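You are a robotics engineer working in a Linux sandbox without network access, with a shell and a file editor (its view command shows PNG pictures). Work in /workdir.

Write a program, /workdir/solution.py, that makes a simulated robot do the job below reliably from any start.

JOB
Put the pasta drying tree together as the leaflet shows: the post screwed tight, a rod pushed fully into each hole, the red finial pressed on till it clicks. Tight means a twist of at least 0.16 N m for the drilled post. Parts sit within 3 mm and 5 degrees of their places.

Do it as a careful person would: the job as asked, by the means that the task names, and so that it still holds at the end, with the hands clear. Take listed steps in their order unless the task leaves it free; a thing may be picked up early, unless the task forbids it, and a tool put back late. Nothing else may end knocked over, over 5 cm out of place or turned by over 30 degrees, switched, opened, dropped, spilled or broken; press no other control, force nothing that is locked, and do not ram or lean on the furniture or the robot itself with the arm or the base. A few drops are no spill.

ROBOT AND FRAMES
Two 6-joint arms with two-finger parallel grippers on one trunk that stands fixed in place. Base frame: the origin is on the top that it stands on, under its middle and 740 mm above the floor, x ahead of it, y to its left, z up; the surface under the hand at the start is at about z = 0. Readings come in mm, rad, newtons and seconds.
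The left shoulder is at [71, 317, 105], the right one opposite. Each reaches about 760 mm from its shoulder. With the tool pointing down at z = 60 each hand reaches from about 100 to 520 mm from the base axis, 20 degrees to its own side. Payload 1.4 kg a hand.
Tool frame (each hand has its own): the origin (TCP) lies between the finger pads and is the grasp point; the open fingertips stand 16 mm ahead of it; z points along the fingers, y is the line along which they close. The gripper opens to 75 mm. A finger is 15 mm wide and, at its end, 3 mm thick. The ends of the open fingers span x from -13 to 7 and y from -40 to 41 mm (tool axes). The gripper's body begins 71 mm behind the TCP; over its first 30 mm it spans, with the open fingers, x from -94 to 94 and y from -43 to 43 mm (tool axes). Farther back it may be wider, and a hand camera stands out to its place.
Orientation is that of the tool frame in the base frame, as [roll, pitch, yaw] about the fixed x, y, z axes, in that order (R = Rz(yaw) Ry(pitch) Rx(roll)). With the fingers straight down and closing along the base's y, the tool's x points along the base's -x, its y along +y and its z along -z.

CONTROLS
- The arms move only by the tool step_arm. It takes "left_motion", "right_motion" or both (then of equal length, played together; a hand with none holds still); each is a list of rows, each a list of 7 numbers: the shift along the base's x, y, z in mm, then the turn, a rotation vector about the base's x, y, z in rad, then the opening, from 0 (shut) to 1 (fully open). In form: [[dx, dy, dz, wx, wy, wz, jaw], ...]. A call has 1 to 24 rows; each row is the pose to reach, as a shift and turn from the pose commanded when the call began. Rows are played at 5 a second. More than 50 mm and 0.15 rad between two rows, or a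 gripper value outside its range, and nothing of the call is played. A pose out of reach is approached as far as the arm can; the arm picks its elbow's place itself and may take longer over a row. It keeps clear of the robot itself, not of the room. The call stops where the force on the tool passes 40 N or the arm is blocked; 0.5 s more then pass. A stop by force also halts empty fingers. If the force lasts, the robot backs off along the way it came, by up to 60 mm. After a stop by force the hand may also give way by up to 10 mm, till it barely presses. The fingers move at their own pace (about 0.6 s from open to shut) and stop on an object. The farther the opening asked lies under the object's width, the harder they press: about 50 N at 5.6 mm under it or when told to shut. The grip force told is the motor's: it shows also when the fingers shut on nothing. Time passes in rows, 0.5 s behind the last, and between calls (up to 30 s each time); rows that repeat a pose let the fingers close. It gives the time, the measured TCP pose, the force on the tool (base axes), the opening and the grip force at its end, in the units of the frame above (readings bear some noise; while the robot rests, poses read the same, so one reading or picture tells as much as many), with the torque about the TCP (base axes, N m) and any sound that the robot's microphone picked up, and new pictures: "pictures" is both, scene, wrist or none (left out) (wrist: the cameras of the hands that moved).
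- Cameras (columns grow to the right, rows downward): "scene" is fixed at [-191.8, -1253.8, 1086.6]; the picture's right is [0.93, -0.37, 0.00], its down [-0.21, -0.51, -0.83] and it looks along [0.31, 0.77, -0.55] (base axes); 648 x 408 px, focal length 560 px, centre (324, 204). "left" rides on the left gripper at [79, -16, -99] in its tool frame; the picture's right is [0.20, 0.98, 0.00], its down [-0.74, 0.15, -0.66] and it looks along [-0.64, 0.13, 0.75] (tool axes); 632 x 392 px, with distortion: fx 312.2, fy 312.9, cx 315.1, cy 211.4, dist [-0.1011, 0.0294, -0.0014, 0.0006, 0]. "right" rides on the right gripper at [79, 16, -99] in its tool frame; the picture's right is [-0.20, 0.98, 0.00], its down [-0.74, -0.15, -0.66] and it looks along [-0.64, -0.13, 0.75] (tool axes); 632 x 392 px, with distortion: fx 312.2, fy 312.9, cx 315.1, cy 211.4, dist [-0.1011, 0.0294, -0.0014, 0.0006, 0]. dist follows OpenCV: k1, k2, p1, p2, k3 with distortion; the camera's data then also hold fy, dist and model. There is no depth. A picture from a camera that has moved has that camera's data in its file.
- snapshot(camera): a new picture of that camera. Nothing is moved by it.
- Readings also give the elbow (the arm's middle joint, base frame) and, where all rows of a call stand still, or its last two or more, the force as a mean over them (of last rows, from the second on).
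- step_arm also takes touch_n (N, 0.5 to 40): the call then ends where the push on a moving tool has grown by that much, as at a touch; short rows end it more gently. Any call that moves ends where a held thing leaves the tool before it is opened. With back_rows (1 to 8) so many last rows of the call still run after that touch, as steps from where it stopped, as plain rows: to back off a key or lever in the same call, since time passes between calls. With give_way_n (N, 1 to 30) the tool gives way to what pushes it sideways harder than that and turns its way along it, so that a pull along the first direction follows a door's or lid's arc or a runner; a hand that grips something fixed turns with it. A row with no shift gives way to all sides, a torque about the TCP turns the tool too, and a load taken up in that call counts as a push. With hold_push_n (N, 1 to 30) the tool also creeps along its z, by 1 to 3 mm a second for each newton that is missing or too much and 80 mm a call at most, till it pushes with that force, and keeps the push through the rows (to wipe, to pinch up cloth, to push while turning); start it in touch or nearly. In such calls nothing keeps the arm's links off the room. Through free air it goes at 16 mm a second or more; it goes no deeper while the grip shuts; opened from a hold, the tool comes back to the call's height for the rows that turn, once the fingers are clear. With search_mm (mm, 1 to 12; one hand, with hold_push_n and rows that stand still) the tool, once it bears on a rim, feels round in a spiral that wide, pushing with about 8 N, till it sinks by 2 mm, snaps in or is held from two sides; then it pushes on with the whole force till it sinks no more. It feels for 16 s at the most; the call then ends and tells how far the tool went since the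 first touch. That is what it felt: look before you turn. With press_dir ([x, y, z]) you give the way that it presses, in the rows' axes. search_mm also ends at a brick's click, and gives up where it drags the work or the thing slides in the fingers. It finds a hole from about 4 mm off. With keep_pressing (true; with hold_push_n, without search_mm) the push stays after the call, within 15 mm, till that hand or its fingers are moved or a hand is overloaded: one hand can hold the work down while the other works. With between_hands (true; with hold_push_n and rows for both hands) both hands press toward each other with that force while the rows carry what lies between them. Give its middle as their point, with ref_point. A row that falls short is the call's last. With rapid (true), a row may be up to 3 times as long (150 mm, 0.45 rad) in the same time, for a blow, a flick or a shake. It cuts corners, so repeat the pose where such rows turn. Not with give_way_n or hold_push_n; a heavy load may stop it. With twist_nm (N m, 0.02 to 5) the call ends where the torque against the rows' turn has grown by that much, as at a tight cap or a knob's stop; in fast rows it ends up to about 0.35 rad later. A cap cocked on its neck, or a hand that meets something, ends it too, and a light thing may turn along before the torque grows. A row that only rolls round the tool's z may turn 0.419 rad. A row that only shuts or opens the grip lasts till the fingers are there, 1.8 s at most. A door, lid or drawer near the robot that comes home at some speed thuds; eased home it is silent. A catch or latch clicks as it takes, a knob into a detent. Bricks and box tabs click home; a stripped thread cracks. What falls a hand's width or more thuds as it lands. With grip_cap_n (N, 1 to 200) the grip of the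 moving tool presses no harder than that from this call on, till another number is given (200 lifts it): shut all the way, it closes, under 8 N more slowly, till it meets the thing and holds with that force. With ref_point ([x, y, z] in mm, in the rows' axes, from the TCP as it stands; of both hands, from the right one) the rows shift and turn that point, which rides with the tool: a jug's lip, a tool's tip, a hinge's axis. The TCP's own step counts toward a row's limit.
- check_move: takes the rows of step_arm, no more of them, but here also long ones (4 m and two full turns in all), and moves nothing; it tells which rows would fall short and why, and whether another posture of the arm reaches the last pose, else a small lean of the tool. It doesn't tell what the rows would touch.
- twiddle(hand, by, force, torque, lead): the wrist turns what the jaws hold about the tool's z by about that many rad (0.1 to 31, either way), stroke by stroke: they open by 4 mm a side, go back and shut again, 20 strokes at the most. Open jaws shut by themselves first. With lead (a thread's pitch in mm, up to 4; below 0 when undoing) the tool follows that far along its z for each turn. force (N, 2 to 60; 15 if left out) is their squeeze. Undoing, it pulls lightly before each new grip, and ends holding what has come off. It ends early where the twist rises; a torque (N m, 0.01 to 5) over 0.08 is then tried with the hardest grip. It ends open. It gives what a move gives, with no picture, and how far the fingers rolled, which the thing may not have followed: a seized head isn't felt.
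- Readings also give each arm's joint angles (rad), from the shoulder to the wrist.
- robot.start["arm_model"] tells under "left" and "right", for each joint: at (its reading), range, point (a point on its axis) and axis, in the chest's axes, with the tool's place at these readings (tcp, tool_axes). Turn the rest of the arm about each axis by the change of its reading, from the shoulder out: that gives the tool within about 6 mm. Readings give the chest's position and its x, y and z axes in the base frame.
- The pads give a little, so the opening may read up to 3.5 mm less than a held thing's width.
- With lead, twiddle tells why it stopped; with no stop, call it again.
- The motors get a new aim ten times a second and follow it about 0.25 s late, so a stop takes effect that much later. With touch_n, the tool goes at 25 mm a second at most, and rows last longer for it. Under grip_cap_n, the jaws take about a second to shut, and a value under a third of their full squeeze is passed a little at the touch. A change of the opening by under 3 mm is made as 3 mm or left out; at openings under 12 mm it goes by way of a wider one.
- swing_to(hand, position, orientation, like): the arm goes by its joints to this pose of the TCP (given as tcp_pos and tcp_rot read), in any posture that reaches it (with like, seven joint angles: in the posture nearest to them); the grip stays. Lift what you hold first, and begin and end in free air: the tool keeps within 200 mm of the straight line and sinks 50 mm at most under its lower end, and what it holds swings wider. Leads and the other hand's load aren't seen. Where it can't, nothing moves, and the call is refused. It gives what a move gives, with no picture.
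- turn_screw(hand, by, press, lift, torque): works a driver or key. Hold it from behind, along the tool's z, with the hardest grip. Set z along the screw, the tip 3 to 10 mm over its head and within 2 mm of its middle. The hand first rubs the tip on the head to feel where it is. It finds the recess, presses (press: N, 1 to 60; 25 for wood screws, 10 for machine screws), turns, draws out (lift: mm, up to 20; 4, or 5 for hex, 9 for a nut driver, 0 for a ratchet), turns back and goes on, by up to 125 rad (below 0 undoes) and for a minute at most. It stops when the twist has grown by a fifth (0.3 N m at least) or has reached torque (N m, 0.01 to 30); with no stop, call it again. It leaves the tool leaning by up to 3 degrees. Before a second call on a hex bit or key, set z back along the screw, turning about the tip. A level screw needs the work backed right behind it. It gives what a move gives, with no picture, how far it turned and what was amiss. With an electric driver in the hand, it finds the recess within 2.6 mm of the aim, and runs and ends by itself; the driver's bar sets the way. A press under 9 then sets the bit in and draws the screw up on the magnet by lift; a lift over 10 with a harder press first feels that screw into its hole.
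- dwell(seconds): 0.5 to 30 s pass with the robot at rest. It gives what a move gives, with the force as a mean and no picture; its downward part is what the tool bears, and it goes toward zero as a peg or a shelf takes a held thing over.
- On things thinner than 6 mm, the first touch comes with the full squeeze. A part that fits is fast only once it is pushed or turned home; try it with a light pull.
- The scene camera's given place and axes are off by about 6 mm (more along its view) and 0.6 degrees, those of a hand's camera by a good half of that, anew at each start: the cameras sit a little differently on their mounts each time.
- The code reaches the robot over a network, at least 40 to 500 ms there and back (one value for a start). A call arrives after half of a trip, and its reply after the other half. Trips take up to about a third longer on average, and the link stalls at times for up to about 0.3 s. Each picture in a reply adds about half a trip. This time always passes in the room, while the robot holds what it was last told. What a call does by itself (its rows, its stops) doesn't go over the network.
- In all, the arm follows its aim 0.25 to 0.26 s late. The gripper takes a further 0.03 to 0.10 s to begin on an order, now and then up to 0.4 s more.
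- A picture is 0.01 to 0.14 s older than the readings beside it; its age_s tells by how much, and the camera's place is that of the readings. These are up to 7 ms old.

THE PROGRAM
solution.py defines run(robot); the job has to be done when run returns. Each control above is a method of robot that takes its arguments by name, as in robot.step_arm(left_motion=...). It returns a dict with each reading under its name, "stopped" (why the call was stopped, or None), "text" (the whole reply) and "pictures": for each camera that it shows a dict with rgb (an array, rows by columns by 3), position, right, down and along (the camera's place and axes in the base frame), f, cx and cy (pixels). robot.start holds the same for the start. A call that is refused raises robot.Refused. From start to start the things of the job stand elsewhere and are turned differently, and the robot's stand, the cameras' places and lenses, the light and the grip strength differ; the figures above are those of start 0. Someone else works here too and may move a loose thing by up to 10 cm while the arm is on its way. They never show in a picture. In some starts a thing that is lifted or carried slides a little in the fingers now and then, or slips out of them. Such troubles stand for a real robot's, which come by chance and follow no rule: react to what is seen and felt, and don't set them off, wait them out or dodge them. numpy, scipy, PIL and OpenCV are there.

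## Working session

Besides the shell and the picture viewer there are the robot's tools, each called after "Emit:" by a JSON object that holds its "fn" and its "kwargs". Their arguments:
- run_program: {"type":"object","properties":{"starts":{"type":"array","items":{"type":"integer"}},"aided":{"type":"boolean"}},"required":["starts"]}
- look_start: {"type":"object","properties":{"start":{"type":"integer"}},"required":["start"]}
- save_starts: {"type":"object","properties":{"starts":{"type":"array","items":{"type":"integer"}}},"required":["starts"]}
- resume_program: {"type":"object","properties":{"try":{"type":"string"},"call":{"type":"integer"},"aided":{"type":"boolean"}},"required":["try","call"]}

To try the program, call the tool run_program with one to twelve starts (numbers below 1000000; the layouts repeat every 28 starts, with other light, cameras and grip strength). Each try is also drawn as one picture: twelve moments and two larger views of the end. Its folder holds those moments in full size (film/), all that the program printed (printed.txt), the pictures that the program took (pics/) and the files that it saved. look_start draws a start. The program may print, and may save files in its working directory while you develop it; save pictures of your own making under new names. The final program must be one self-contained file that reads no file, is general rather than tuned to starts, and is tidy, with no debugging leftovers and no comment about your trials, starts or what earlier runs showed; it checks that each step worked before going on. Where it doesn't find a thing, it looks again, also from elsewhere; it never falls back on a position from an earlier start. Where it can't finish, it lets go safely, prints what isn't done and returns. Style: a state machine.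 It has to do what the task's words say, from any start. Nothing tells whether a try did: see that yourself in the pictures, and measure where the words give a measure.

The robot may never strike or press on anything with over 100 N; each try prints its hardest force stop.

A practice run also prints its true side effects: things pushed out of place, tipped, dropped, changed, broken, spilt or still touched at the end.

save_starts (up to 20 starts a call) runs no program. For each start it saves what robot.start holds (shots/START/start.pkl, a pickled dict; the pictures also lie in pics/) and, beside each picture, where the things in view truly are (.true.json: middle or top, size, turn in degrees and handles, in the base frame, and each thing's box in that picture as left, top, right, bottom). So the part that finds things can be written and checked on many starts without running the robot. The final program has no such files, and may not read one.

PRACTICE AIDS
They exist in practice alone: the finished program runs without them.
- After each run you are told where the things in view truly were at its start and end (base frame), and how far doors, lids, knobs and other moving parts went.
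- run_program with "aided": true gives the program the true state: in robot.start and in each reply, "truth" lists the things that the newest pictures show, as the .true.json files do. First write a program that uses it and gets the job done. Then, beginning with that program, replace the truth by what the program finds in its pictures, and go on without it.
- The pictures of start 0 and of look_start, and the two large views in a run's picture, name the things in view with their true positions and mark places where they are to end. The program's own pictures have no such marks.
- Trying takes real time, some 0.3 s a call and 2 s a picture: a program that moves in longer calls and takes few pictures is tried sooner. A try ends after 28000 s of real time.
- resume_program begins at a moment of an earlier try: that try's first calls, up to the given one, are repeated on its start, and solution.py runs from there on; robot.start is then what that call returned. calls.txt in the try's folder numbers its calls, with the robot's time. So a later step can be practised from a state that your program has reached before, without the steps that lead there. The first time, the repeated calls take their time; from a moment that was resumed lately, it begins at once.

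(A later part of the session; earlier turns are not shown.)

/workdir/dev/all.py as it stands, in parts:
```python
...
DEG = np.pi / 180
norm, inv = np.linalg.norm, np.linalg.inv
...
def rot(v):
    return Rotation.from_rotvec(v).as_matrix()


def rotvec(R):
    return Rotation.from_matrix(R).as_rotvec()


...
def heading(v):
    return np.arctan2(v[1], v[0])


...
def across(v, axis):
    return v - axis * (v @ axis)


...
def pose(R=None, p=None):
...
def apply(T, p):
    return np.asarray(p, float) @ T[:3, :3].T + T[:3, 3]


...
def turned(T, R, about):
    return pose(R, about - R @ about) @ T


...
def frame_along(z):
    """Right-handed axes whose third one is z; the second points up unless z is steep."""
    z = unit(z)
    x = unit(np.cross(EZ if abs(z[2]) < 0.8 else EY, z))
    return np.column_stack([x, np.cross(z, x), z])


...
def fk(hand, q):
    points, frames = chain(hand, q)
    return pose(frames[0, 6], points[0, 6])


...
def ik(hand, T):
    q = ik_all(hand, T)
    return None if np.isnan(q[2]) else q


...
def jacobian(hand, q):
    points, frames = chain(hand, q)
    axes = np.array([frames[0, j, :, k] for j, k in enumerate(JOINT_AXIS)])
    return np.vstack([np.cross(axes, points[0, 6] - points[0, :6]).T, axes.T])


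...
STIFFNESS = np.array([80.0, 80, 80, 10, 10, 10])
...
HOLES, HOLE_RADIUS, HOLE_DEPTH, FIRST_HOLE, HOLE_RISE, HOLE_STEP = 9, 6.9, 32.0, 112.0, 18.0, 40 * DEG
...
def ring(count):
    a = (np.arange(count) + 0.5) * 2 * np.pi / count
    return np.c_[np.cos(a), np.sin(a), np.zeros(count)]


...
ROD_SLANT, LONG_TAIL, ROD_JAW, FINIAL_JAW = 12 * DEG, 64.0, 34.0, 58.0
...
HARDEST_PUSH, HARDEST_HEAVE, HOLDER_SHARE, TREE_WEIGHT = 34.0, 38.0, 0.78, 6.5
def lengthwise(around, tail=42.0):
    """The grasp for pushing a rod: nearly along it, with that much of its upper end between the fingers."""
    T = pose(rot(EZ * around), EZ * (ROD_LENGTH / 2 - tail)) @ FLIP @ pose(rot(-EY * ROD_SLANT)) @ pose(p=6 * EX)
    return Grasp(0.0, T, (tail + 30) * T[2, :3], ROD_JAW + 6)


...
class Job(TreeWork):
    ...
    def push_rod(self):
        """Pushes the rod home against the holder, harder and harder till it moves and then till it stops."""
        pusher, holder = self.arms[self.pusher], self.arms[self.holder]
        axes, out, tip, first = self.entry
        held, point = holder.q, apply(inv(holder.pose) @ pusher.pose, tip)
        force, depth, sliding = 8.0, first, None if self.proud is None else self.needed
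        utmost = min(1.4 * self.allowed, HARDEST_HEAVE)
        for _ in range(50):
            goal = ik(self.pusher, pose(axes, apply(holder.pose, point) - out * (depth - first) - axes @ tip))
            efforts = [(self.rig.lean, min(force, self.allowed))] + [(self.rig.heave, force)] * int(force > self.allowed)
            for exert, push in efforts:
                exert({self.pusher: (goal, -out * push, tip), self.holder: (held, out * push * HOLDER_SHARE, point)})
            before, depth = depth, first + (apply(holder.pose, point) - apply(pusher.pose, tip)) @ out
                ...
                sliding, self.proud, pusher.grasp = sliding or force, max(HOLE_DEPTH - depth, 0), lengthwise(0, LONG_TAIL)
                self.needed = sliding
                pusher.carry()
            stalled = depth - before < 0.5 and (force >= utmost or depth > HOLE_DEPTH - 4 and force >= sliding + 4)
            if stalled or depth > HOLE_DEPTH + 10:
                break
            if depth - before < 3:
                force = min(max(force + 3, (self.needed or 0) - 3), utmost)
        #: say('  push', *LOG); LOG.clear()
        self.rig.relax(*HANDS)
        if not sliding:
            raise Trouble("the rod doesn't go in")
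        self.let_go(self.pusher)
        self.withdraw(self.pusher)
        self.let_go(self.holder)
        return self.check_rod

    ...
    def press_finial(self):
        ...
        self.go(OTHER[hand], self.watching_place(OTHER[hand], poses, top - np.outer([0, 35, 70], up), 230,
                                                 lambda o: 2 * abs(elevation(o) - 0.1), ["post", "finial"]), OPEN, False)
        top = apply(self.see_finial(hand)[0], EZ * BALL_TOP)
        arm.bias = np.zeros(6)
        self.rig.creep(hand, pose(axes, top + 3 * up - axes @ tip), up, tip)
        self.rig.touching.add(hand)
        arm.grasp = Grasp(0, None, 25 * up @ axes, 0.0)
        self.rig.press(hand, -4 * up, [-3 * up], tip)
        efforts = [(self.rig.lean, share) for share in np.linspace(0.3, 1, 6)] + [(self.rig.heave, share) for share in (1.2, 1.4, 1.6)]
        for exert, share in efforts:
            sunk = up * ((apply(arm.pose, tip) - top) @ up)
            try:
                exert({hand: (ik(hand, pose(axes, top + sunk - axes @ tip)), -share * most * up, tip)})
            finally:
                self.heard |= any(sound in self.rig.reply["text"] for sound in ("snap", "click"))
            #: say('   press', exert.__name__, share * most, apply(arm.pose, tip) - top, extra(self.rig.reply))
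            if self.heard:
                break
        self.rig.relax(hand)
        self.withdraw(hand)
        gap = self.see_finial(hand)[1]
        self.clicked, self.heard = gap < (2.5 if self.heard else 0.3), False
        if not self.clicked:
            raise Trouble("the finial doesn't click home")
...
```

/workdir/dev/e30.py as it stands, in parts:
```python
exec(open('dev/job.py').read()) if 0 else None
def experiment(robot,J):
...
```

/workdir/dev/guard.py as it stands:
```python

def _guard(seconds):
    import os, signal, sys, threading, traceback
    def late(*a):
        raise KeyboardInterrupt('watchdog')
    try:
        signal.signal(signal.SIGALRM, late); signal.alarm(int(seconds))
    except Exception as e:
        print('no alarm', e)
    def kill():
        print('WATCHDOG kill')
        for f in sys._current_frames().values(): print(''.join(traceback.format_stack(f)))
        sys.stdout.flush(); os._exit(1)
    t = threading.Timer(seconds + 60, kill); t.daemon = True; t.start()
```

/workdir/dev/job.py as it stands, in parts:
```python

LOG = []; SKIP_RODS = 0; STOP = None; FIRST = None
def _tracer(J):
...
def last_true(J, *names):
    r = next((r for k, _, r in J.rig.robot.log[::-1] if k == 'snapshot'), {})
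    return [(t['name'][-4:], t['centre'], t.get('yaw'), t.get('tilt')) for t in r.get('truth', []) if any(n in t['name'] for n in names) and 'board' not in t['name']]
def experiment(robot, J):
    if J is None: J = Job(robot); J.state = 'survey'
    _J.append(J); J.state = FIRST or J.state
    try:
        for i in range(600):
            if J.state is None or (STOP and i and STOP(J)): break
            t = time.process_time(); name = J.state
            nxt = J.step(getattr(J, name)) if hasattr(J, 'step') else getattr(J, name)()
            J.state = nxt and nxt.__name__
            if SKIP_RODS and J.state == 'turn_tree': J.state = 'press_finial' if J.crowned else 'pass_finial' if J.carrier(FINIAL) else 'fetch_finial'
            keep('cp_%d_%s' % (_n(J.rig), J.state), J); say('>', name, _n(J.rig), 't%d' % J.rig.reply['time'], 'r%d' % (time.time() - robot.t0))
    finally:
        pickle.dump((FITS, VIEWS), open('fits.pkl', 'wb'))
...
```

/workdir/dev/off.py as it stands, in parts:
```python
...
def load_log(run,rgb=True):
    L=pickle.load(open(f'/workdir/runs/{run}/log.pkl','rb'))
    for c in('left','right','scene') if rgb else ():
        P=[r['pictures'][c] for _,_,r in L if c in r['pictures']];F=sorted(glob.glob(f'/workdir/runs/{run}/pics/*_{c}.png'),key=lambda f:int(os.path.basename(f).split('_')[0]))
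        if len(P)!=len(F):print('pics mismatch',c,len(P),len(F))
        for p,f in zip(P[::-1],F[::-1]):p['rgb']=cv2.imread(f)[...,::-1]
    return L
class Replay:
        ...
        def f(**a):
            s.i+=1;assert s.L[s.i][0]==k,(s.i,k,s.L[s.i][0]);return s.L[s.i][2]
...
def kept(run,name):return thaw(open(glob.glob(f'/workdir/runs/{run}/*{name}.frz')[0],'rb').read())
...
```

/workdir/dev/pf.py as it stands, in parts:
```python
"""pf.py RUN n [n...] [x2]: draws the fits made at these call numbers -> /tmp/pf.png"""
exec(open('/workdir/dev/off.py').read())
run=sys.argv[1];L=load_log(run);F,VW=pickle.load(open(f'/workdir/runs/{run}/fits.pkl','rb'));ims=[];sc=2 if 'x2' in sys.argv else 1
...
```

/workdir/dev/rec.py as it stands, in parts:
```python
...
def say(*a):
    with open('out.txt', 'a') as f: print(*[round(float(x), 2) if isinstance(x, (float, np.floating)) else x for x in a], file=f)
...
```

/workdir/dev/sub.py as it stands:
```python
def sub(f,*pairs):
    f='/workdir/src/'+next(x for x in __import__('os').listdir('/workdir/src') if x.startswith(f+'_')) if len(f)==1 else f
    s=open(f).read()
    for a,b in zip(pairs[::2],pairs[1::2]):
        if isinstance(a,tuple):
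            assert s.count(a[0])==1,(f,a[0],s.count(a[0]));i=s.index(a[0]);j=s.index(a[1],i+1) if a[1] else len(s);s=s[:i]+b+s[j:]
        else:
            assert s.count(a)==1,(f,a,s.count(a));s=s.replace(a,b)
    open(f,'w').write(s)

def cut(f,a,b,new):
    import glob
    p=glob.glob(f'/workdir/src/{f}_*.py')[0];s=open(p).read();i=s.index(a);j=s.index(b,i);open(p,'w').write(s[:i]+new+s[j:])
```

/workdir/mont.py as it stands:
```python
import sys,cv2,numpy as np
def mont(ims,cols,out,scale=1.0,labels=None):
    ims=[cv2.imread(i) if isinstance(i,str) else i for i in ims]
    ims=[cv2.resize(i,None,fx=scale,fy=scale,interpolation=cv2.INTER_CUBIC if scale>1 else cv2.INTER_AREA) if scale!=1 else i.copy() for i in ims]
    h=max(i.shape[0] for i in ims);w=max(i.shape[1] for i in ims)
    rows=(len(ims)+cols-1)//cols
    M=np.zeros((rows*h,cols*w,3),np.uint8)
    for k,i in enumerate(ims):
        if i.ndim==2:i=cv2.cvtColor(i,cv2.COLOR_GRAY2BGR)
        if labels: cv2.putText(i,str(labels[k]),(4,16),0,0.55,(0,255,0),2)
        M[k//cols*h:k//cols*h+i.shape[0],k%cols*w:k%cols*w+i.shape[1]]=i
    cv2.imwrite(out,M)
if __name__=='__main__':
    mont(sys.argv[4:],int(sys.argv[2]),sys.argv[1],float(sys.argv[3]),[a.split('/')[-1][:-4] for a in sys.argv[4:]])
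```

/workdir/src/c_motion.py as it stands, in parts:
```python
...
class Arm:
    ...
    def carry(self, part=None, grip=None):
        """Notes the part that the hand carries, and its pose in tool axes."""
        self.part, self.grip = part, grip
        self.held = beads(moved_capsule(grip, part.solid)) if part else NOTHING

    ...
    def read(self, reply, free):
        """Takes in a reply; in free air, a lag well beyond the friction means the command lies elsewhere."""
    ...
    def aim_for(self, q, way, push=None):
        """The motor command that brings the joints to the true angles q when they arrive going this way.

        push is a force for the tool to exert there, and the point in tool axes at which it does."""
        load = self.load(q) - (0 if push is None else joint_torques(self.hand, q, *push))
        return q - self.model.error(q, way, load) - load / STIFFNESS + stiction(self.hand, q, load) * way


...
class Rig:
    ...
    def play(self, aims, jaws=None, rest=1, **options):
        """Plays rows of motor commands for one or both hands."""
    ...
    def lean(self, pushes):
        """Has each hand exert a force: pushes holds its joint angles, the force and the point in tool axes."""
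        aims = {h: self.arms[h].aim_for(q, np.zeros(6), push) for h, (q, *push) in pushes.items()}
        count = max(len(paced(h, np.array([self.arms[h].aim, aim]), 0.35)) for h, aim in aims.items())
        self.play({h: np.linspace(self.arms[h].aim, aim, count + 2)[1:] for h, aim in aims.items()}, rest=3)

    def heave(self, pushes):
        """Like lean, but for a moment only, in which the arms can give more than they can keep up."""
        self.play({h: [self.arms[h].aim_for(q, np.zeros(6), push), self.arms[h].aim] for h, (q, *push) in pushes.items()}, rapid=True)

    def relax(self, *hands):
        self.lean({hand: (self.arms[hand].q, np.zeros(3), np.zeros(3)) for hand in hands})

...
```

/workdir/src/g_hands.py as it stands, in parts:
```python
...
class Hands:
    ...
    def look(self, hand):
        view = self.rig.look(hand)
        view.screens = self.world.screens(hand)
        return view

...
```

```bash
cd /workdir && cat > dev/t40.py <<'EOF'
exec(open('/workdir/dev/off.py').read())
run=sys.argv[1];L=load_log(run,False)
np.set_printoptions(precision=1,suppress=True,linewidth=200,formatter={'float':lambda x:'%5.1f'%x})
for n in map(int,sys.argv[2:]):
    J=kept(run,f'_{n}_push_rod');R=Replay(L);R.i=n;J.rig.robot=R
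    P,H=J.arms[J.pusher],J.arms[J.holder];axes,out,tip,first=J.entry;F=frame_along(out);H0=H.pose;point=apply(inv(H.pose)@P.pose,tip)
    print('--',n,'k',J.filled,'tip',tip,'point',point,'holder z in hole frame',H0[:3,2]@F,'pusher x',P.pose[:3,0]@F)
    def wrench(A,pt):
        Jm=jacobian(A.hand,A.q).copy();Jm[:3]+=np.cross(Jm[3:].T,A.pose[:3,:3]@pt).T;Jm[:3]/=1000
        w=np.linalg.solve(Jm.T,(A.aim-A.motors)*STIFFNESS);return w[:3]@F,w[3:]@F
    def tell(name,f):
        pe=rotvec(P.pose[:3,:3]@axes.T)@F/DEG;he=rotvec(H.pose[:3,:3]@H0[:3,:3].T)@F/DEG
        print(name[0],'%2.0f'%f,'rel',(apply(P.pose,tip)-apply(H.pose,point))@F-[0,0,first],'Prot',pe[:2],'Hrot',he[:2],'Hmv',(apply(H.pose,point)-apply(H0,point))@F,'Pf',wrench(P,tip)[0],'Hf',wrench(H,point)[0])
    tell('start',0)
    for name in('lean','heave'):
        def g(p,name=name):
            getattr(Rig,name)(J.rig,p);f=norm(p[J.pusher][1])
            if name=='heave' or abs(f-J.allowed)>1e-6:tell(name,f)
        setattr(J.rig,name,g)
    try:J.push_rod()
    except Exception as e:print(repr(e))
EOF
python3 dev/t40.py 033_start16 233 291 645 801 | sed 's/  */ /g'
```

```text
-- 233 k 0 tip [ 17.2 0.6 120.0] point [ 12.9 9.5 10.3] holder z in hole frame [ -0.6 -0.2 0.8] pusher x [ 0.9 0.3 -0.2]
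s 0 rel [ -0.0 -0.0 -4.0] Prot [ 0.4 -0.2] Hrot [ 0.0 0.0] Hmv [ 0.0 0.0 0.0] Pf [ -2.3 9.0 -0.4] Hf [ -3.4 11.9 1.4]
l 8 rel [ -1.5 0.4 -5.1] Prot [ 0.4 0.2] Hrot [ -0.6 -0.2] Hmv [ -0.6 0.1 -0.4] Pf [ 3.6 9.8 -4.3] Hf [ -0.5 5.5 7.2]
l 11 rel [ -1.5 0.1 -7.7] Prot [ 0.4 0.3] Hrot [ -0.6 -0.2] Hmv [ -0.3 0.3 -0.2] Pf [ 1.5 9.5 -6.0] Hf [ -1.6 5.9 9.3]
l 14 rel [ -1.3 -0.4 -9.5] Prot [ 0.2 0.4] Hrot [ -0.7 -0.4] Hmv [ -0.3 0.5 -0.2] Pf [ 0.4 7.4 -10.3] Hf [ -3.3 6.4 11.1]
l 17 rel [ -1.2 -0.2 -14.5] Prot [ 0.2 0.5] Hrot [ -0.7 -0.2] Hmv [ 0.1 0.7 0.7] Pf [ -1.3 6.2 -10.3] Hf [ -3.5 6.7 12.2]
l 17 rel [ -1.2 -0.2 -18.8] Prot [ 0.1 0.5] Hrot [ -0.7 -0.2] Hmv [ 0.1 1.0 0.8] Pf [ -0.6 3.3 -10.7] Hf [ -3.6 6.7 12.1]
l 17 rel [ -0.9 -0.8 -22.5] Prot [ -0.1 0.5] Hrot [ -0.7 -0.2] Hmv [ 0.1 1.0 0.8] Pf [ -1.8 2.0 -11.5] Hf [ -3.6 6.7 11.9]
l 17 rel [ -1.3 -0.6 -26.2] Prot [ -0.1 0.4] Hrot [ -0.7 -0.2] Hmv [ 0.3 1.0 1.1] Pf [ -1.1 1.4 -12.1] Hf [ -3.7 6.7 11.5]
l 17 rel [ -1.3 -1.1 -29.8] Prot [ -0.2 0.7] Hrot [ -0.7 -0.1] Hmv [ 0.4 1.0 1.2] Pf [ -2.6 0.7 -12.1] Hf [ -3.7 6.7 11.6]
l 17 rel [ -1.1 -1.4 -32.6] Prot [ -0.1 0.6] Hrot [ -0.7 -0.1] Hmv [ 0.4 1.0 1.2] Pf [ -1.8 1.7 -12.9] Hf [ -3.7 6.7 11.6]
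l 20 rel [ -0.5 -0.6 -32.8] Prot [ 0.1 0.4] Hrot [ -0.8 -0.4] Hmv [ -0.0 0.4 0.3] Pf [ -0.8 5.2 -17.9] Hf [ -3.8 6.9 14.7]
l 23 rel [ -0.5 -0.6 -32.8] Prot [ 0.1 0.4] Hrot [ -0.8 -0.5] Hmv [ -0.2 0.5 0.2] Pf [ -1.4 3.6 -22.4] Hf [ -4.1 7.1 16.9]
l 0 rel [ 0.4 0.1 -32.6] Prot [ 0.6 0.2] Hrot [ -1.4 -0.6] Hmv [ -0.3 0.4 0.4] Pf [ 2.0 8.8 1.0] Hf [ -0.2 5.7 -0.1]
-- 291 k 1 tip [ 16.6 0.3 117.8] point [ 14.6 7.2 20.7] holder z in hole frame [ -0.6 -0.3 0.7] pusher x [ 0.9 0.3 -0.2]
s 0 rel [ 0.0 -0.0 -4.0] Prot [ 0.4 0.4] Hrot [ 0.0 0.0] Hmv [ 0.0 0.0 0.0] Pf [ -2.3 2.5 -3.3] Hf [-10.3 7.1 4.2]
l 8 rel [ -0.4 0.4 -3.8] Prot [ 0.3 0.5] Hrot [ -0.2 -0.2] Hmv [ 0.1 0.1 -0.5] Pf [ -2.9 4.0 -7.0] Hf [ -4.1 3.3 7.3]
l 14 rel [ 0.6 0.1 -4.4] Prot [ 0.2 0.3] Hrot [ -0.2 -0.4] Hmv [ -0.5 0.2 -0.8] Pf [ -1.4 3.5 -12.2] Hf [ -4.2 3.4 11.8]
l 17 rel [ 1.9 0.2 -16.8] Prot [ 0.2 -0.8] Hrot [ -0.4 1.7] Hmv [ 4.9 0.1 5.2] Pf [ -3.2 4.0 -8.2] Hf [ -5.4 3.8 10.9]
l 17 rel [ 2.4 0.4 -20.3] Prot [ 0.2 -0.6] Hrot [ -0.4 1.7] Hmv [ 4.9 0.1 5.2] Pf [ 3.3 5.4 -11.1] Hf [ -5.4 3.8 10.9]
l 17 rel [ 2.4 0.0 -20.6] Prot [ 0.2 -0.6] Hrot [ -0.4 1.6] Hmv [ 4.9 0.1 5.1] Pf [ 1.8 3.4 -16.0] Hf [ -5.6 3.8 10.9]
l 20 rel [ 2.6 -0.1 -21.3] Prot [ 0.1 -0.6] Hrot [ -0.5 1.5] Hmv [ 4.7 0.3 5.1] Pf [ 1.6 2.5 -18.6] Hf [ -6.0 4.1 13.1]
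l 23 rel [ 2.7 0.1 -22.3] Prot [ 0.1 -0.4] Hrot [ -0.4 1.4] Hmv [ 4.6 0.1 4.8] Pf [ 0.1 2.4 -21.1] Hf [ -5.6 3.7 15.5]
l 26 rel [ 2.8 -0.4 -23.2] Prot [ 0.1 -0.3] Hrot [ -0.4 1.3] Hmv [ 4.3 0.4 4.5] Pf [ -0.8 1.4 -24.5] Hf [ -6.0 4.0 18.2]
h 29 rel [ 9.8 2.0 -33.6] Prot [ 0.2 -1.7] Hrot [ -0.5 2.0] Hmv [ 6.4 0.4 7.7] Pf [ -2.8 -0.4 -19.5] Hf [ -6.4 3.9 16.5]
h 29 rel [ 10.2 1.6 -34.4] Prot [ 0.2 -1.7] Hrot [ -0.7 2.0] Hmv [ 6.3 0.7 7.2] Pf [ -1.5 -0.8 -27.8] Hf [ -7.0 4.5 17.7]
h 32 rel [ 11.0 1.6 -34.5] Prot [ 0.3 -1.8] Hrot [ -0.9 2.0] Hmv [ 6.2 1.0 6.5] Pf [ -1.9 -0.3 -28.5] Hf [ -5.6 4.3 20.6]
l 0 rel [ 10.3 2.6 -35.2] Prot [ 0.4 -1.9] Hrot [ -1.1 2.4] Hmv [ 7.6 0.8 7.5] Pf [ -0.7 0.2 -0.4] Hf [ -1.4 1.2 0.3]
-- 645 k 6 tip [ 9.7 -0.8 125.4] point [ 11.9 11.6 14.2] holder z in hole frame [ -0.8 -0.0 0.6] pusher x [ 1.0 0.0 -0.2]
s 0 rel [ -0.0 -0.0 -4.0] Prot [ 0.2 0.4] Hrot [ 0.0 0.0] Hmv [ 0.0 0.0 0.0] Pf [ -6.2 0.3 -13.1] Hf [ -6.0 4.6 4.2]
l 8 rel [ 0.8 0.6 -3.8] Prot [ 0.3 0.3] Hrot [ -0.0 -0.3] Hmv [ -0.7 0.0 -0.9] Pf [ -2.8 2.5 -5.8] Hf [ 0.1 0.6 6.8]
l 26 rel [ 0.3 -1.5 -14.1] Prot [ 0.3 -0.3] Hrot [ 0.2 2.2] Hmv [ 3.9 1.2 7.3] Pf [ -6.7 3.4 -20.1] Hf [ 0.3 1.9 16.1]
l 26 rel [ 1.6 -0.6 -14.6] Prot [ 0.3 -0.2] Hrot [ 0.2 2.1] Hmv [ 3.8 1.1 6.9] Pf [ -0.4 3.9 -22.4] Hf [ 0.4 1.8 16.8]
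h 29 rel [ 1.8 -2.2 -15.4] Prot [ 0.1 -0.1] Hrot [ 0.1 2.1] Hmv [ 3.8 1.5 6.8] Pf [ -1.6 3.8 -25.0] Hf [ 0.3 2.1 18.9]
h 32 rel [ 1.8 -2.9 -16.0] Prot [ 0.0 -0.0] Hrot [ 0.1 2.1] Hmv [ 3.7 1.6 6.8] Pf [ -3.1 3.8 -26.2] Hf [ 0.3 2.0 18.6]
h 35 rel [ 1.9 -3.8 -17.9] Prot [ -0.2 -0.0] Hrot [ 0.1 2.1] Hmv [ 4.0 1.0 7.1] Pf [ -4.0 4.1 -23.6] Hf [ -0.1 2.5 18.1]
h 38 rel [ 4.6 -2.7 -20.2] Prot [ -0.2 -0.3] Hrot [ 0.1 2.1] Hmv [ 3.9 1.8 7.1] Pf [ -5.7 1.1 -22.5] Hf [ -0.1 2.1 18.0]
h 38 rel [ 8.6 -1.7 -23.5] Prot [ -0.1 -1.1] Hrot [ 0.1 2.4] Hmv [ 4.1 1.6 7.9] Pf [ -6.2 2.0 -21.8] Hf [ 1.1 2.0 18.3]
h 38 rel [ 10.3 -1.8 -27.7] Prot [ -0.2 -1.5] Hrot [ 0.2 2.7] Hmv [ 4.9 1.9 8.7] Pf [ -5.7 0.4 -19.8] Hf [ 0.7 1.8 17.8]
h 38 rel [ 12.1 -1.9 -31.4] Prot [ -0.2 -1.8] Hrot [ 0.3 2.9] Hmv [ 5.3 1.9 9.1] Pf [ -4.7 0.8 -20.3] Hf [ 0.7 1.8 17.9]
h 38 rel [ 12.4 -4.2 -32.2] Prot [ -0.5 -1.7] Hrot [ 0.1 2.7] Hmv [ 4.9 2.1 8.4] Pf [ -5.0 0.4 -24.9] Hf [ 0.6 1.9 18.7]
h 38 rel [ 12.0 -3.5 -32.3] Prot [ -0.5 -1.7] Hrot [ 0.2 2.6] Hmv [ 5.1 1.7 8.1] Pf [ -5.7 -0.3 -28.6] Hf [ -0.3 2.0 18.6]
l 0 rel [ 12.8 -0.0 -34.2] Prot [ -0.4 -1.8] Hrot [ 0.1 2.9] Hmv [ 6.0 0.2 9.9] Pf [ -2.3 -1.3 -0.7] Hf [ 0.2 -0.7 -1.5]
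-- 801 k 8 tip [ 11.5 0.0 126.2] point [ 7.2 12.5 8.8] holder z in hole frame [ -0.8 -0.0 0.6] pusher x [ 1.0 0.0 -0.2]
s 0 rel [ -0.0 -0.0 -4.0] Prot [ 0.3 1.2] Hrot [ 0.0 0.0] Hmv [ 0.0 0.0 0.0] Pf [ -3.3 0.6 -5.8] Hf [ -4.4 5.7 -1.1]
l 8 rel [ -0.6 0.1 -2.5] Prot [ 0.1 0.6] Hrot [ -0.1 -0.3] Hmv [ -0.8 -0.3 -1.4] Pf [ -3.8 1.5 -8.1] Hf [ 0.2 0.3 7.9]
l 20 rel [ 0.4 -0.5 -2.1] Prot [ 0.2 0.5] Hrot [ -0.1 -0.6] Hmv [ -1.6 0.5 -2.2] Pf [ -5.4 1.6 -19.3] Hf [ 0.2 0.5 17.6]
l 23 rel [ 0.7 -2.7 -2.6] Prot [ -0.1 0.3] Hrot [ -0.2 -0.8] Hmv [ -1.7 0.4 -2.4] Pf [ -5.1 2.9 -22.0] Hf [ -0.3 1.3 19.5]
l 26 rel [ 2.4 -4.4 -3.7] Prot [ -0.4 -0.2] Hrot [ -0.2 -0.9] Hmv [ -1.6 0.6 -2.1] Pf [ -3.5 2.2 -24.9] Hf [ -1.1 1.6 20.5]
h 29 rel [ 10.5 -4.9 -4.7] Prot [ -0.4 -1.4] Hrot [ -0.2 -1.1] Hmv [ -2.2 1.0 -2.6] Pf [ -4.6 2.5 -26.9] Hf [ -1.1 1.9 22.1]
h 32 rel [ 35.1 -5.4 -7.6] Prot [ -0.8 -5.4] Hrot [ -0.3 -1.0] Hmv [ -2.9 0.6 -2.3] Pf [ -9.5 -0.0 -23.7] Hf [ 0.5 1.6 21.8]
h 35 rel [ 61.6 -6.1 -12.1] Prot [ -0.8 -10.2] Hrot [ -0.2 -0.8] Hmv [ -2.5 0.4 -1.2] Pf [ -9.9 -0.1 -19.1] Hf [ 0.5 2.2 20.7]
h 35 rel [ 70.6 -6.2 -14.7] Prot [ -0.8 -11.4] Hrot [ -0.1 -0.7] Hmv [ -2.6 0.7 -0.6] Pf [-13.4 0.1 -20.5] Hf [ 0.9 2.2 19.8]
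h 38 rel [ 83.1 -5.8 -17.3] Prot [ -0.6 -13.5] Hrot [ -0.3 -0.6] Hmv [ -3.6 0.8 0.3] Pf [-13.3 0.8 -17.6] Hf [ 2.3 3.4 18.4]
h 38 rel [ 90.1 -5.2 -17.6] Prot [ -0.5 -15.1] Hrot [ -0.2 -0.1] Hmv [ -3.3 0.9 0.9] Pf [-12.2 0.9 -18.4] Hf [ 3.7 2.6 19.5]
l 0 rel [ 90.8 -2.8 -18.3] Prot [ -0.6 -15.2] Hrot [ -0.0 0.3] Hmv [ -1.8 -0.6 1.0] Pf [ -1.4 -1.9 1.3] Hf [ -1.1 0.3 1.3]
```

```bash
cd /workdir && grep -h "  push" runs/029*/out.txt runs/030*/out.txt | cut -c1-120; cat > dev/t41.py <<'EOF'
exec(open('/workdir/dev/off.py').read())
np.set_printoptions(precision=1,suppress=True,linewidth=200,formatter={'float':lambda x:'%.1f'%x})
for run in sys.argv[1:]:
  L=load_log(run,False)
  for n in sorted(int(f.split('_')[-3]) for f in glob.glob(f'runs/{run}/cp_*_push_rod.frz')):
    J=kept(run,f'_{n}_push_rod');R=Replay(L);R.i=n;J.rig.robot=R
    if J.proud is not None:continue
    P,H=J.arms[J.pusher],J.arms[J.holder];axes,out,tip,first=J.entry;F=frame_along(out);H0=H.pose;point=apply(inv(H.pose)@P.pose,tip);S=[]
    sg=np.sign(P.pose[:3,0]@F[:,0]);P0=P.pose
    T=L[n][2]['truth'];post=[t for t in T if 'post' in t['name']][0];rod=min((t for t in T if t['name']=='beech rod'),key=lambda t:abs(t['centre'][2]-136-18*J.filled))
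    d=np.array(rod['centre'])-post['centre'];hole=post['yaw']+40*J.filled
    for name in('lean','heave'):
        def g(p,name=name):
            getattr(Rig,name)(J.rig,p);f=norm(p[J.pusher][1]);S.append(np.r_[f,(apply(P.pose,tip)-apply(H.pose,point))@F*[sg,1,-1]+[0,0,first]])
        setattr(J.rig,name,g)
    try:J.push_rod()
    except Exception as e:pass
    S=np.array(S);i=np.argmax(S[:,3]>9)
    print(run[-2:],n,J.filled,'f %.0f'%S[i,0],'tip',tip,'w %.1f'%L[n-1][2][J.pusher+'_grip_width'],'true r %.0f dz %.0f yawdiff %.0f posdiff %.1f'%(norm(d[:2]),rod['centre'][2]-136-18*J.filled,sg*((rod['yaw']-hole+45)%90-45),sg*((heading(d)/DEG-hole+45)%90-45)),'@8',S[0,1:],'before',S[i-1])
EOF
python3 dev/t41.py 033_start12 033_start16 033_start19
```

```text
   push 8.0 3.31 [ 0.5  0.3 -0.1] [-0.1 -0.1  0.7]
   push 11.0 4.48 [ 0.7  0.5 -0.1] [-0.1 -0.2  0.6]
   push 14.0 5.81 [ 0.8  0.6 -0.3] [-0.1 -0.2  0.5]
   push 17.0 6.97 [ 1.   0.9 -0.1] [ 0.  -0.5  0.4]
   push 20.0 11.09 [ 1.5  0.5 -0.1] [ 0.  -0.5  0.1]
   push 20.0 14.38 [1.6 0.5 0. ] [ 0.  -0.7  0.1]
   push 20.0 17.38 [1.6 0.4 0. ] [ 0.1 -0.8  0.1]
   push 23.0 26.47 [-1.1 -3.2 -0.1] [-0.  -0.7  0.2]
   push 23.0 31.05 [-1.1 -3.2 -0.1] [-0.1 -0.7 -0. ]
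   push 23.0 31.17 [-1.1 -3.2 -0.1] [-0.1 -0.7  0. ]
   push 26.0 31.06 [-0.8 -3.1  0.3] [ 0.1 -0.6  0.2]
   push 8.0 3.32 [0.2 0.6 0. ] [-0.1 -0.  -0.3]
   push 17.0 3.12 [0.7 1.  0.3] [-0.  -0.  -0.2]
   push 20.0 3.69 [0.8 1.1 0.3] [-0.2 -0.2 -0.1]
   push 23.0 3.79 [0.9 1.3 0.6] [-0.1 -0.2 -0. ]
   push 26.0 16.25 [-2.4 -3.7  0.9] [-0.2 -0.2  0.4]
   push 26.0 21.96 [-2.4 -3.8  0.9] [-0.1 -0.2 -0. ]
   push 26.0 23.06 [-2.4 -3.7  0.9] [-0.2 -0.2 -0. ]
   push 29.0 31.2 [-3.6 -4.8  1.3] [-0.3 -0.  -0. ]
   push 29.0 30.87 [-3.4 -4.6  1.4] [-0.3  0.   0. ]
   push 29.74 30.98 [-3.5 -4.4  1.1] [-0.3  0.   0. ]
   push 8.0 25.19 [0.5 0.4 0.1] [ 0.1 -0.1 -0. ]
   push 28.0 24.13 [1.4 1.5 0.5] [ 0.2 -0.1  0.2]
   push 29.65 23.94 [1.6 1.6 0.6] [ 0.1 -0.   0.2]
   push 8.0 3.85 [ 0.  -0.3 -0.2] [ 0.  -0.1 -0.6]
   push 11.0 3.9 [ 0.2 -0.2 -0.2] [-0.   0.  -0.5]
   push 14.0 4.36 [ 0.3 -0.4 -0.2] [-0.1 -0.1 -0.4]
   push 17.0 4.18 [ 0.5 -0.1  0.1] [-0.1 -0.  -0.3]
   push 20.0 4.86 [ 0.3 -0.  -0.3] [ 0.1 -0.2 -0.1]
   push 23.0 5.15 [ 0.6  0.1 -0.2] [ 0.1 -0.4 -0.1]
   push 26.0 5.79 [ 0.6 -0.1 -0.2] [ 0.1 -0.2  0. ]
   push 28.72 6.21 [ 0.6  0.1 -0. ] [ 0.  -0.5  0.1]
   push 8.0 3.98 [ 0.  -0.2  0. ] [-0.1 -0.2 -0.1]
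   push 11.0 4.13 [ 0.2 -0.2 -0.2] [-0.1 -0.2 -0.1]
   push 14.0 8.13 [0.4 0.3 0.2] [ 0.  -0.2 -0.1]
   push 14.0 10.14 [0.4 0.3 0.2] [ 0.  -0.2  0.1]
   push 17.0 19.95 [-3.2  5.   0.1] [ 0.1 -0.2 -0.5]
   push 17.0 24.69 [-3.2  5.   0.1] [ 0.1 -0.5 -0.2]
   push 17.0 29.96 [-3.2  5.1  0.1] [ 0.2 -0.6 -0.1]
   push 17.0 31.95 [-3.2  5.1  0.1] [ 0.3 -0.5 -0. ]
   push 20.0 31.79 [-2.8  4.7  0.2] [ 0.2 -0.5 -0.2]
   push 23.0 32.43 [-2.5  4.9  0.4] [ 0.2 -0.5 -0.2]
   push 26.0 32.09 [-2.2  4.6  0.3] [ 0.2 -0.5 -0.2]
   push 8.0 5.07 [ 0.9 -0.7 -0.4] [0.  0.  0.2]
   push 14.0 5.39 [ 1.2 -0.6 -0.3] [0.  0.1 0.1]
   push 17.0 5.88 [ 1.3 -0.4 -0.2] [-0.   0.  -0.1]
   push 20.0 17.14 [-3.3  5.5 -0.2] [-0.   0.1 -1.1]
   push 20.0 22.95 [-3.3  5.5 -0.2] [ 0.   0.2 -0.5]
   push 20.0 28.75 [-3.5  5.7 -0.1] [ 0.   0.1 -0.1]
   push 20.0 33.33 [-3.5  5.7 -0.1] [ 0.1  0.3 -0. ]
   push 20.0 33.61 [-3.6  5.7 -0.1] [ 0.1  0.3 -0.3]
   push 23.0 33.76 [-3.4  5.4  0. ] [ 0.1  0.3 -0.2]
   push 26.0 33.97 [-3.   5.4  0.2] [ 0.1  0.3 -0.2]
  push 8:4 11:5 14:8 14:9 17:13 17:17 17:21 17:24 17:27 17:30 17:32 20:32 23:32
  push 8:5 14:10 14:14 14:18 14:22 14:25 14:29 14:31 17:31 20:31
  push 8:4 11:4 14:4 17:6 20:10 20:12 23:17 23:22 23:26 23:31 23:32 26:32
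  push 8:3 17:6 17:9 20:18 20:23 20:28 20:31 23:31 26:31
  push 8:4 17:8 17:10 20:15 20:19 20:23 20:27 20:31 20:31 23:31 26:31
  push 8:3 17:6 17:8 20:13 20:18 20:23 20:27 20:30 20:30 23:30 26:30
  push 8:29 22:28 25:28 28:28 28:28
  push 8:4 22:19 22:27 22:33 22:33 25:32 28:33
  push 8:3 19:14 19:21 19:27 19:31 19:31 22:31 25:31
  push 8:3 16:5 19:10 19:15 19:19 19:24 19:29 19:31 22:31 25:32
12 264 0 f 20 tip [24.2 0.1 123.9] w 10.6 true r 102 dz 0 yawdiff -0 posdiff -0.1 @8 [0.7 -0.1 4.7] before [17.0 1.6 0.6 8.8]
12 320 1 f 26 tip [18.9 0.0 121.1] w 10.6 true r 103 dz 0 yawdiff 1 posdiff -0.3 @8 [0.9 -0.4 3.5] before [23.0 2.8 -0.6 3.8]
12 543 2 f 26 tip [26.8 0.2 122.0] w 10.9 true r 103 dz 0 yawdiff 1 posdiff 0.7 @8 [0.1 -0.3 4.1] before [23.0 1.9 0.2 6.3]
12 626 3 f 23 tip [17.3 -0.0 125.3] w 10.6 true r 102 dz 0 yawdiff -1 posdiff 0.0 @8 [0.1 0.4 4.0] before [8.0 0.1 0.4 4.0]
12 705 4 f 25 tip [19.3 0.4 124.9] w 10.9 true r 103 dz 0 yawdiff -1 posdiff -0.3 @8 [1.3 0.9 2.9] before [8.0 1.3 0.9 2.9]
12 765 5 f 22 tip [18.7 -0.0 127.3] w 10.9 true r 102 dz 0 yawdiff 1 posdiff 0.8 @8 [0.1 -0.1 3.5] before [8.0 0.1 -0.1 3.5]
12 816 6 f 25 tip [20.3 0.2 123.5] w 10.6 true r 102 dz 0 yawdiff -1 posdiff -1.0 @8 [0.9 0.2 3.4] before [22.0 1.8 0.5 4.6]
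12 870 7 f 22 tip [21.6 0.0 124.6] w 10.6 true r 102 dz 1 yawdiff 1 posdiff 0.4 @8 [-0.3 0.5 3.4] before [8.0 -0.3 0.5 3.4]
12 952 8 f 19 tip [16.7 0.1 124.5] w 10.6 true r 102 dz 0 yawdiff -1 posdiff 0.1 @8 [0.7 0.7 3.2] before [8.0 0.7 0.7 3.2]
16 233 0 f 14 tip [17.2 0.6 120.0] w 10.8 true r 103 dz -1 yawdiff -1 posdiff -0.7 @8 [-1.5 0.4 5.1] before [11.0 -1.5 0.1 7.7]
16 291 1 f 17 tip [16.6 0.3 117.8] w 10.5 true r 102 dz -1 yawdiff 0 posdiff -1.2 @8 [-0.4 0.4 3.8] before [14.0 0.6 0.1 4.4]
16 353 2 f 23 tip [16.9 0.6 124.9] w 10.8 true r 102 dz 0 yawdiff 0 posdiff 0.8 @8 [-1.0 0.4 4.0] before [20.0 -0.2 -0.2 6.0]
16 415 3 f 23 tip [11.2 0.3 127.5] w 10.8 true r 102 dz -1 yawdiff 0 posdiff 0.3 @8 [1.1 -0.6 2.1] before [20.0 1.9 -0.5 3.1]
16 480 4 f 29 tip [25.5 0.3 123.3] w 10.5 true r 103 dz 0 yawdiff 0 posdiff 0.7 @8 [1.1 -0.2 3.0] before [28.7 2.3 -1.3 4.1]
16 551 5 f 26 tip [18.0 0.2 124.3] w 10.8 true r 102 dz 1 yawdiff 0 posdiff 0.3 @8 [-0.6 -0.4 4.5] before [26.0 0.5 -2.3 7.6]
16 645 6 f 26 tip [9.7 -0.8 125.4] w 10.5 true r 103 dz 0 yawdiff -2 posdiff -1.7 @8 [0.8 0.6 3.8] before [8.0 0.8 0.6 3.8]
16 727 7 f 23 tip [22.2 -0.1 127.6] w 10.8 true r 102 dz 0 yawdiff -2 posdiff -2.0 @8 [-0.1 -0.3 4.4] before [8.0 -0.1 -0.3 4.4]
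16 801 8 f 35 tip [11.5 0.0 126.2] w 10.5 true r 104 dz 1 yawdiff 3 posdiff -0.4 @8 [-0.6 0.1 2.5] before [28.5 42.7 -5.3 8.9]
19 308 0 f 17 tip [18.1 0.1 124.4] w 10.6 true r 103 dz 0 yawdiff -1 posdiff -0.6 @8 [1.0 -0.0 4.4] before [14.0 1.4 -0.6 8.0]
19 365 1 f 14 tip [22.7 0.3 117.4] w 10.8 true r 102 dz 0 yawdiff -2 posdiff -1.1 @8 [0.8 0.2 3.7] before [14.0 1.4 0.3 7.8]
19 423 2 f 23 tip [6.6 0.4 129.7] w 10.4 true r 102 dz 1 yawdiff -1 posdiff -0.5 @8 [1.3 0.0 2.7] before [20.0 2.3 -0.8 6.0]
19 507 3 f 23 tip [22.1 0.6 121.9] w 10.8 true r 103 dz 1 yawdiff -1 posdiff -0.9 @8 [1.0 0.2 3.8] before [20.0 3.4 -0.1 4.7]
19 557 4 f 29 tip [19.5 0.1 129.9] w 10.8 true r 103 dz 0 yawdiff -1 posdiff 0.1 @8 [0.3 -0.2 3.3] before [26.0 2.6 -0.6 3.9]
19 639 5 f 29 tip [20.3 0.4 126.9] w 10.8 true r 103 dz 0 yawdiff -2 posdiff -1.2 @8 [0.3 0.1 3.6] before [8.0 0.3 0.1 3.6]
19 725 6 f 28 tip [21.1 0.0 126.5] w 10.8 true r 103 dz 1 yawdiff -3 posdiff -2.7 @8 [1.3 -0.1 2.9] before [8.0 1.3 -0.1 2.9]
19 801 7 f 25 tip [17.3 0.7 127.1] w 10.6 true r 102 dz 1 yawdiff -3 posdiff -3.0 @8 [1.4 -0.3 4.8] before [8.0 1.4 -0.3 4.8]
19 868 8 f 22 tip [20.9 0.7 126.4] w 10.6 true r 102 dz 0 yawdiff -3 posdiff -2.2 @8 [1.2 -0.1 3.7] before [8.0 1.2 -0.1 3.7]
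```

```bash
cd /workdir && cp -r src /tmp/src_033 && cat > /tmp/e3.py <<'EOF'
exec(open('dev/sub.py').read())
cut('c', "    def heave(self, pushes):", "    def relax(", '''    def heave(self, pushes, lasting):
        """Like lean, but the hands ease off again. For a moment, they can give more than they can keep up."""
        shares = [0.1, 0.1, 0.7] + [1.0] * (3 if lasting else 1) + [0.7, 0.1]
        self.play({h: [self.arms[h].aim_for(q, np.zeros(6), (share * force, point)) for share in shares]
                   for h, (q, force, point) in pushes.items()}, rapid=True)

''')
cut('i', "        held, point = holder.q, apply(inv(holder.pose) @ pusher.pose, tip)", "        #: say('  push', *LOG)", '''        held, point, way = holder.q, apply(inv(holder.pose) @ pusher.pose, tip), out @ holder.pose[:3, :3]
        axes = holder.pose[:3, :3].T @ axes
        force, depth, sliding = max(11.0, (self.needed or 0) - 6), first, None if self.proud is None else self.needed
        #: force = FORCE0 or force
        utmost, lead = min(1.4 * self.allowed, HARDEST_HEAVE), np.zeros(3)
        for _ in range(50):
            goal, out = holder.pose @ pose(axes, point + lead - way * (depth - first) - axes @ tip), holder.pose[:3, :3] @ way
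            self.rig.heave({self.pusher: (ik(self.pusher, goal), -out * force, tip),
                            self.holder: (held, out * force * HOLDER_SHARE, point)}, force <= self.allowed)
            tool = inv(holder.pose) @ pusher.pose
            before, depth = depth, first + (point - apply(tool, tip)) @ way
            astray = across(tool[:3, 3] + axes @ tip - point, way)
            lead = np.clip(lead - GAIN * astray, -8, 8)
            #: LOG.append('%.0f:%.0f' % (force, depth))
            #: V > 2 and (self.look(self.pusher), say('   ', force, depth, holder.pose[:3, :3] @ astray @ frame_along(out), 'rot', rotvec(tool[:3, :3] @ axes.T) @ holder.pose[:3, :3].T @ frame_along(out) / DEG, 'H', (holder.pose - fk(self.holder, held))[:3, 3] @ frame_along(out), *[(round(norm(np.array(t[1])[:2] - p[1][:2]) - 74, 1), t[1][2], (t[2] - p[2] - 40 * self.filled + 45) % 90 - 45, p[3]) for t in last_true(self, 'rod') for p in last_true(self, 'post') if abs(t[1][2] - 136 - 18 * self.filled) < 8]))
            if sliding or depth > first + 7:
                sliding, self.proud, pusher.grasp = sliding or force, max(HOLE_DEPTH - depth, 0), lengthwise(0, LONG_TAIL)
                self.needed = sliding
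                pusher.carry()
            stalled = depth - before < 0.5 and (force >= utmost or depth > HOLE_DEPTH - 4 and force >= sliding + 4)
            if stalled or depth > HOLE_DEPTH + 10:
                break
            if depth - before < 2:
                force = min(force + 3, utmost)
''')
cut('i', "        efforts = [(self.rig.lean, share)", "            finally:", '''        for share in np.r_[np.linspace(0.3, 1, 6), 1.2, 1.4, 1.6]:
            sunk = up * ((apply(arm.pose, tip) - top) @ up)
            push = {hand: (ik(hand, pose(axes, top + sunk - axes @ tip)), -share * most * up, tip)}
            try:
                if share > 1:
                    self.rig.heave(push, False)
                else:
                    self.rig.lean(push)
''')
sub('i', "say('   press', exert.__name__, share", "say('   press', share")
sub('dev/job.py', "LOG = []; SKIP_RODS = 0;", "LOG = []; FORCE0 = 0; SKIP_RODS = 0;")
EOF
python3 /tmp/e3.py && python3 build.py dev/job.py runs/033_start12/cp_320_push_rod.frz 600 "STOP=lambda J:J.state in ('turn_tree','recover','hold_post')" V=3 GAIN=0.5 FORCE0=11
```

```text
(no output)
```

Emit:
{"fn": "resume_program", "kwargs": {"try": "033_start12", "call": 320, "aided": true}}

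```text
start 12: the program ran to its end; ended at 723 s after 29 calls; force stops 0; side effects: none; picture: runs/034_start12/film.png
truly, at the start (base frame, mm): pasta tree foot middle [250.0, 204.0, 20.0], turned 43.0 degrees; beech rod middle [313.0, 433.0, 24.0], turned 24.0 degrees; beech rod middle [295.0, 474.0, 24.0], turned 24.0 degrees; beech rod middle [276.0, 515.0, 24.0], turned 24.0 degrees; beech rod middle [257.0, 556.0, 24.0], turned 24.0 degrees; beech rod middle [239.0, 597.0, 24.0], turned 24.0 degrees; beech rod middle [254.0, -86.0, 24.0], turned -2.0 degrees; beech rod middle [252.0, -131.0, 24.0], turned -2.0 degrees; beech rod middle [250.0, -176.0, 24.0], turned -2.0 degrees; beech rod middle [249.0, -221.0, 24.0], turned -2.0 degrees; drilled post middle [299.0, -21.0, 35.0], turned -92.0 degrees; red finial middle [285.0, 665.0, 26.0], turned -153.0 degrees; yellow t-shirt middle [498.0, 199.0, 32.0], its own corners (two of the hem, then the upper outer ends) [[419.0, 195.0, 1.0], [491.0, 203.0, 1.0], [547.0, 101.0, 1.0], [443.0, 276.0, 1.0]], the middle of its top edge [582.0, 177.0, 5.0], 21% lying open; right rod board middle [292.0, -117.0, 18.0], turned -92.0 degrees; pasta tree leaflet middle [575.0, -134.0, 133.0], turned -90.0 degrees; left rod board middle [309.0, 540.0, 12.0], turned -66.0 degrees
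truly, at the end (base frame, mm): pasta tree foot middle [316.0, 158.0, 20.0], turned 18.0 degrees; beech rod middle [262.0, 107.0, 137.0], turned 43.0 degrees; beech rod middle [306.0, 85.0, 155.0], turned 82.0 degrees; beech rod middle [276.0, 513.0, 24.0], turned 25.0 degrees; beech rod middle [258.0, 554.0, 24.0], turned 25.0 degrees; beech rod middle [239.0, 595.0, 24.0], turned 25.0 degrees; beech rod middle [254.0, -86.0, 24.0], turned -2.0 degrees; beech rod middle [252.0, -131.0, 24.0], turned -2.0 degrees; beech rod middle [250.0, -176.0, 24.0], turned -2.0 degrees; beech rod middle [249.0, -221.0, 24.0], turned -2.0 degrees; drilled post middle [316.0, 158.0, 168.0], turned -46.0 degrees; red finial middle [286.0, 664.0, 26.0], turned -153.0 degrees; yellow t-shirt middle [498.0, 199.0, 32.0], its own corners (two of the hem, then the upper outer ends) [[419.0, 194.0, 1.0], [491.0, 203.0, 1.0], [547.0, 101.0, 1.0], [443.0, 276.0, 1.0]], the middle of its top edge [582.0, 177.0, 5.0], 21% lying open; right rod board middle [292.0, -117.0, 18.0], turned -92.0 degrees; pasta tree leaflet middle [575.0, -134.0, 133.0], turned -90.0 degrees; left rod board middle [309.0, 538.0, 12.0], turned -65.0 degrees
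```

```bash
cd /workdir && ./o
```

```text
== runs/034_start12
 11 5 [0.7 -0.9 0] rot [0.1 0.3 0.7] H [0 0.4 1.1] ((28.1) 154 -1 0)
 14 4.43 [0.4 -0.3 -0] rot [0 0.1 0.6] H [0.3 0.3 0.8] ((28.1) 155 -1 0)
 17 4.85 [-0.3 -0.2 -0] rot [-0.2 -0.1 0.7] H [0.7 0.4 0.3] ((27.1) 155 -2 0)
 20 4.47 [-0.6 -0.1 0] rot [-0 -0.2 0.7] H [1 0.4 0.2] ((27.1) 155 -2 0)
 23 4.56 [-1.3 -0.2 0] rot [-0.1 -0.2 0.6] H [0.8 0.1 -0.5] ((28.1) 155 -2 0)
 26 4.77 [-0.5 -0.3 0] rot [-0.1 -0.3 0.6] H [0.6 0.4 0.3] ((27.1) 155 -2 0)
 29 22.66 [4.9 -1 0.3] rot [0.3 3.4 0.7] H [-4.6 0.3 10.4] ((11.1) 155 2 0)
 29 33.73 [0.4 0 0] rot [-0.2 1.4 0.5] H [-6.3 0.1 14.5] ((0.5) 156 -1 0)
 29 31.9 [-2.6 -0.1 0] rot [-0 0.3 0.5] H [-6 0.4 12] ((0.7) 156 -2 0)
 32 33.66 [-1.6 -0.7 0] rot [-0 0 0.6] H [-6.2 0.4 13.4] ((-0.2) 156 -2 0)
 35 33.36 [-2.4 0.2 0] rot [-0 -0 0.6] H [-5.8 0.2 13] ((-0.2) 156 -2 0)
 push 11:5 14:4 17:5 20:4 23:5 26:5 29:23 29:34 29:32 32:34 35:33
 fit 349 see_rod post 0.92/49 [-9.2 -10.5 1.3] foot 0.93/26 [-9.3 -11 1.3]
 rod 349 1 needed 29 of 29.63 proud [0 1.9] 0.9 [(-0.3)]
> check_rod 349 t722 r117

> check_rod 349 t722 r117
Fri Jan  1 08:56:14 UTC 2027
```

```bash
cd /workdir && cat dev/job.py > dev/e40.py && cat >> dev/e40.py <<'EOF'
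def experiment(robot, J):
    _J.append(J); self = J
    pusher, holder = self.arms[self.pusher], self.arms[self.holder]
    axes, out, tip, first = self.entry
    held, point = holder.q, apply(inv(holder.pose) @ pusher.pose, tip); depth = first; F = frame_along(out)
    for kind, force, amp in PLAN:
        T = pose(axes, apply(holder.pose, point) - out * (depth - first) - axes @ tip)
        rows = []
        if kind == 'twist':
            for t in [0, 0, 1, 1, -1, -1, 1, 1, -1, -1, 0]:
                rows.append(pusher.aim_for(ik(self.pusher, turned(T, rot(out * t * amp), apply(T, tip))), np.zeros(6), (-out * force, tip)))
        else:
            for d in [np.zeros(3)] * 2 + list(ring(8) @ F.T) + [np.zeros(3)]:
                rows.append(pusher.aim_for(ik(self.pusher, T), np.zeros(6), (-out * force + amp * d, tip)))
        self.rig.play({self.pusher: rows, self.holder: [holder.aim_for(held, np.zeros(6), (out * force * HOLDER_SHARE, point))]}, rapid=True, rest=2)
        rel = (apply(pusher.pose, tip) - apply(holder.pose, point)) @ F; depth = first - rel[2]
        self.look(self.pusher)
        say(kind, force, amp, 'depth', depth, rel[:2], 'H', (holder.pose - fk(self.holder, held))[:3, 3] @ F, *[(round(norm(np.array(t[1])[:2] - p[1][:2]) - 74, 1), t[1][2], (t[2] - p[2] - 40 * self.filled + 45) % 90 - 45, t[3]) for t in last_true(self, 'rod') for p in last_true(self, 'post') if abs(t[1][2] - 136 - 18 * self.filled) < 8])
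        if depth > 30: break
EOF
python3 build.py dev/e40.py runs/033_start12/cp_320_push_rod.frz 400 "PLAN=[('twist',f,.12) for f in (5,8,11,14,17,17,20,20,23,23,26)]"
```

```text
(no output)
```

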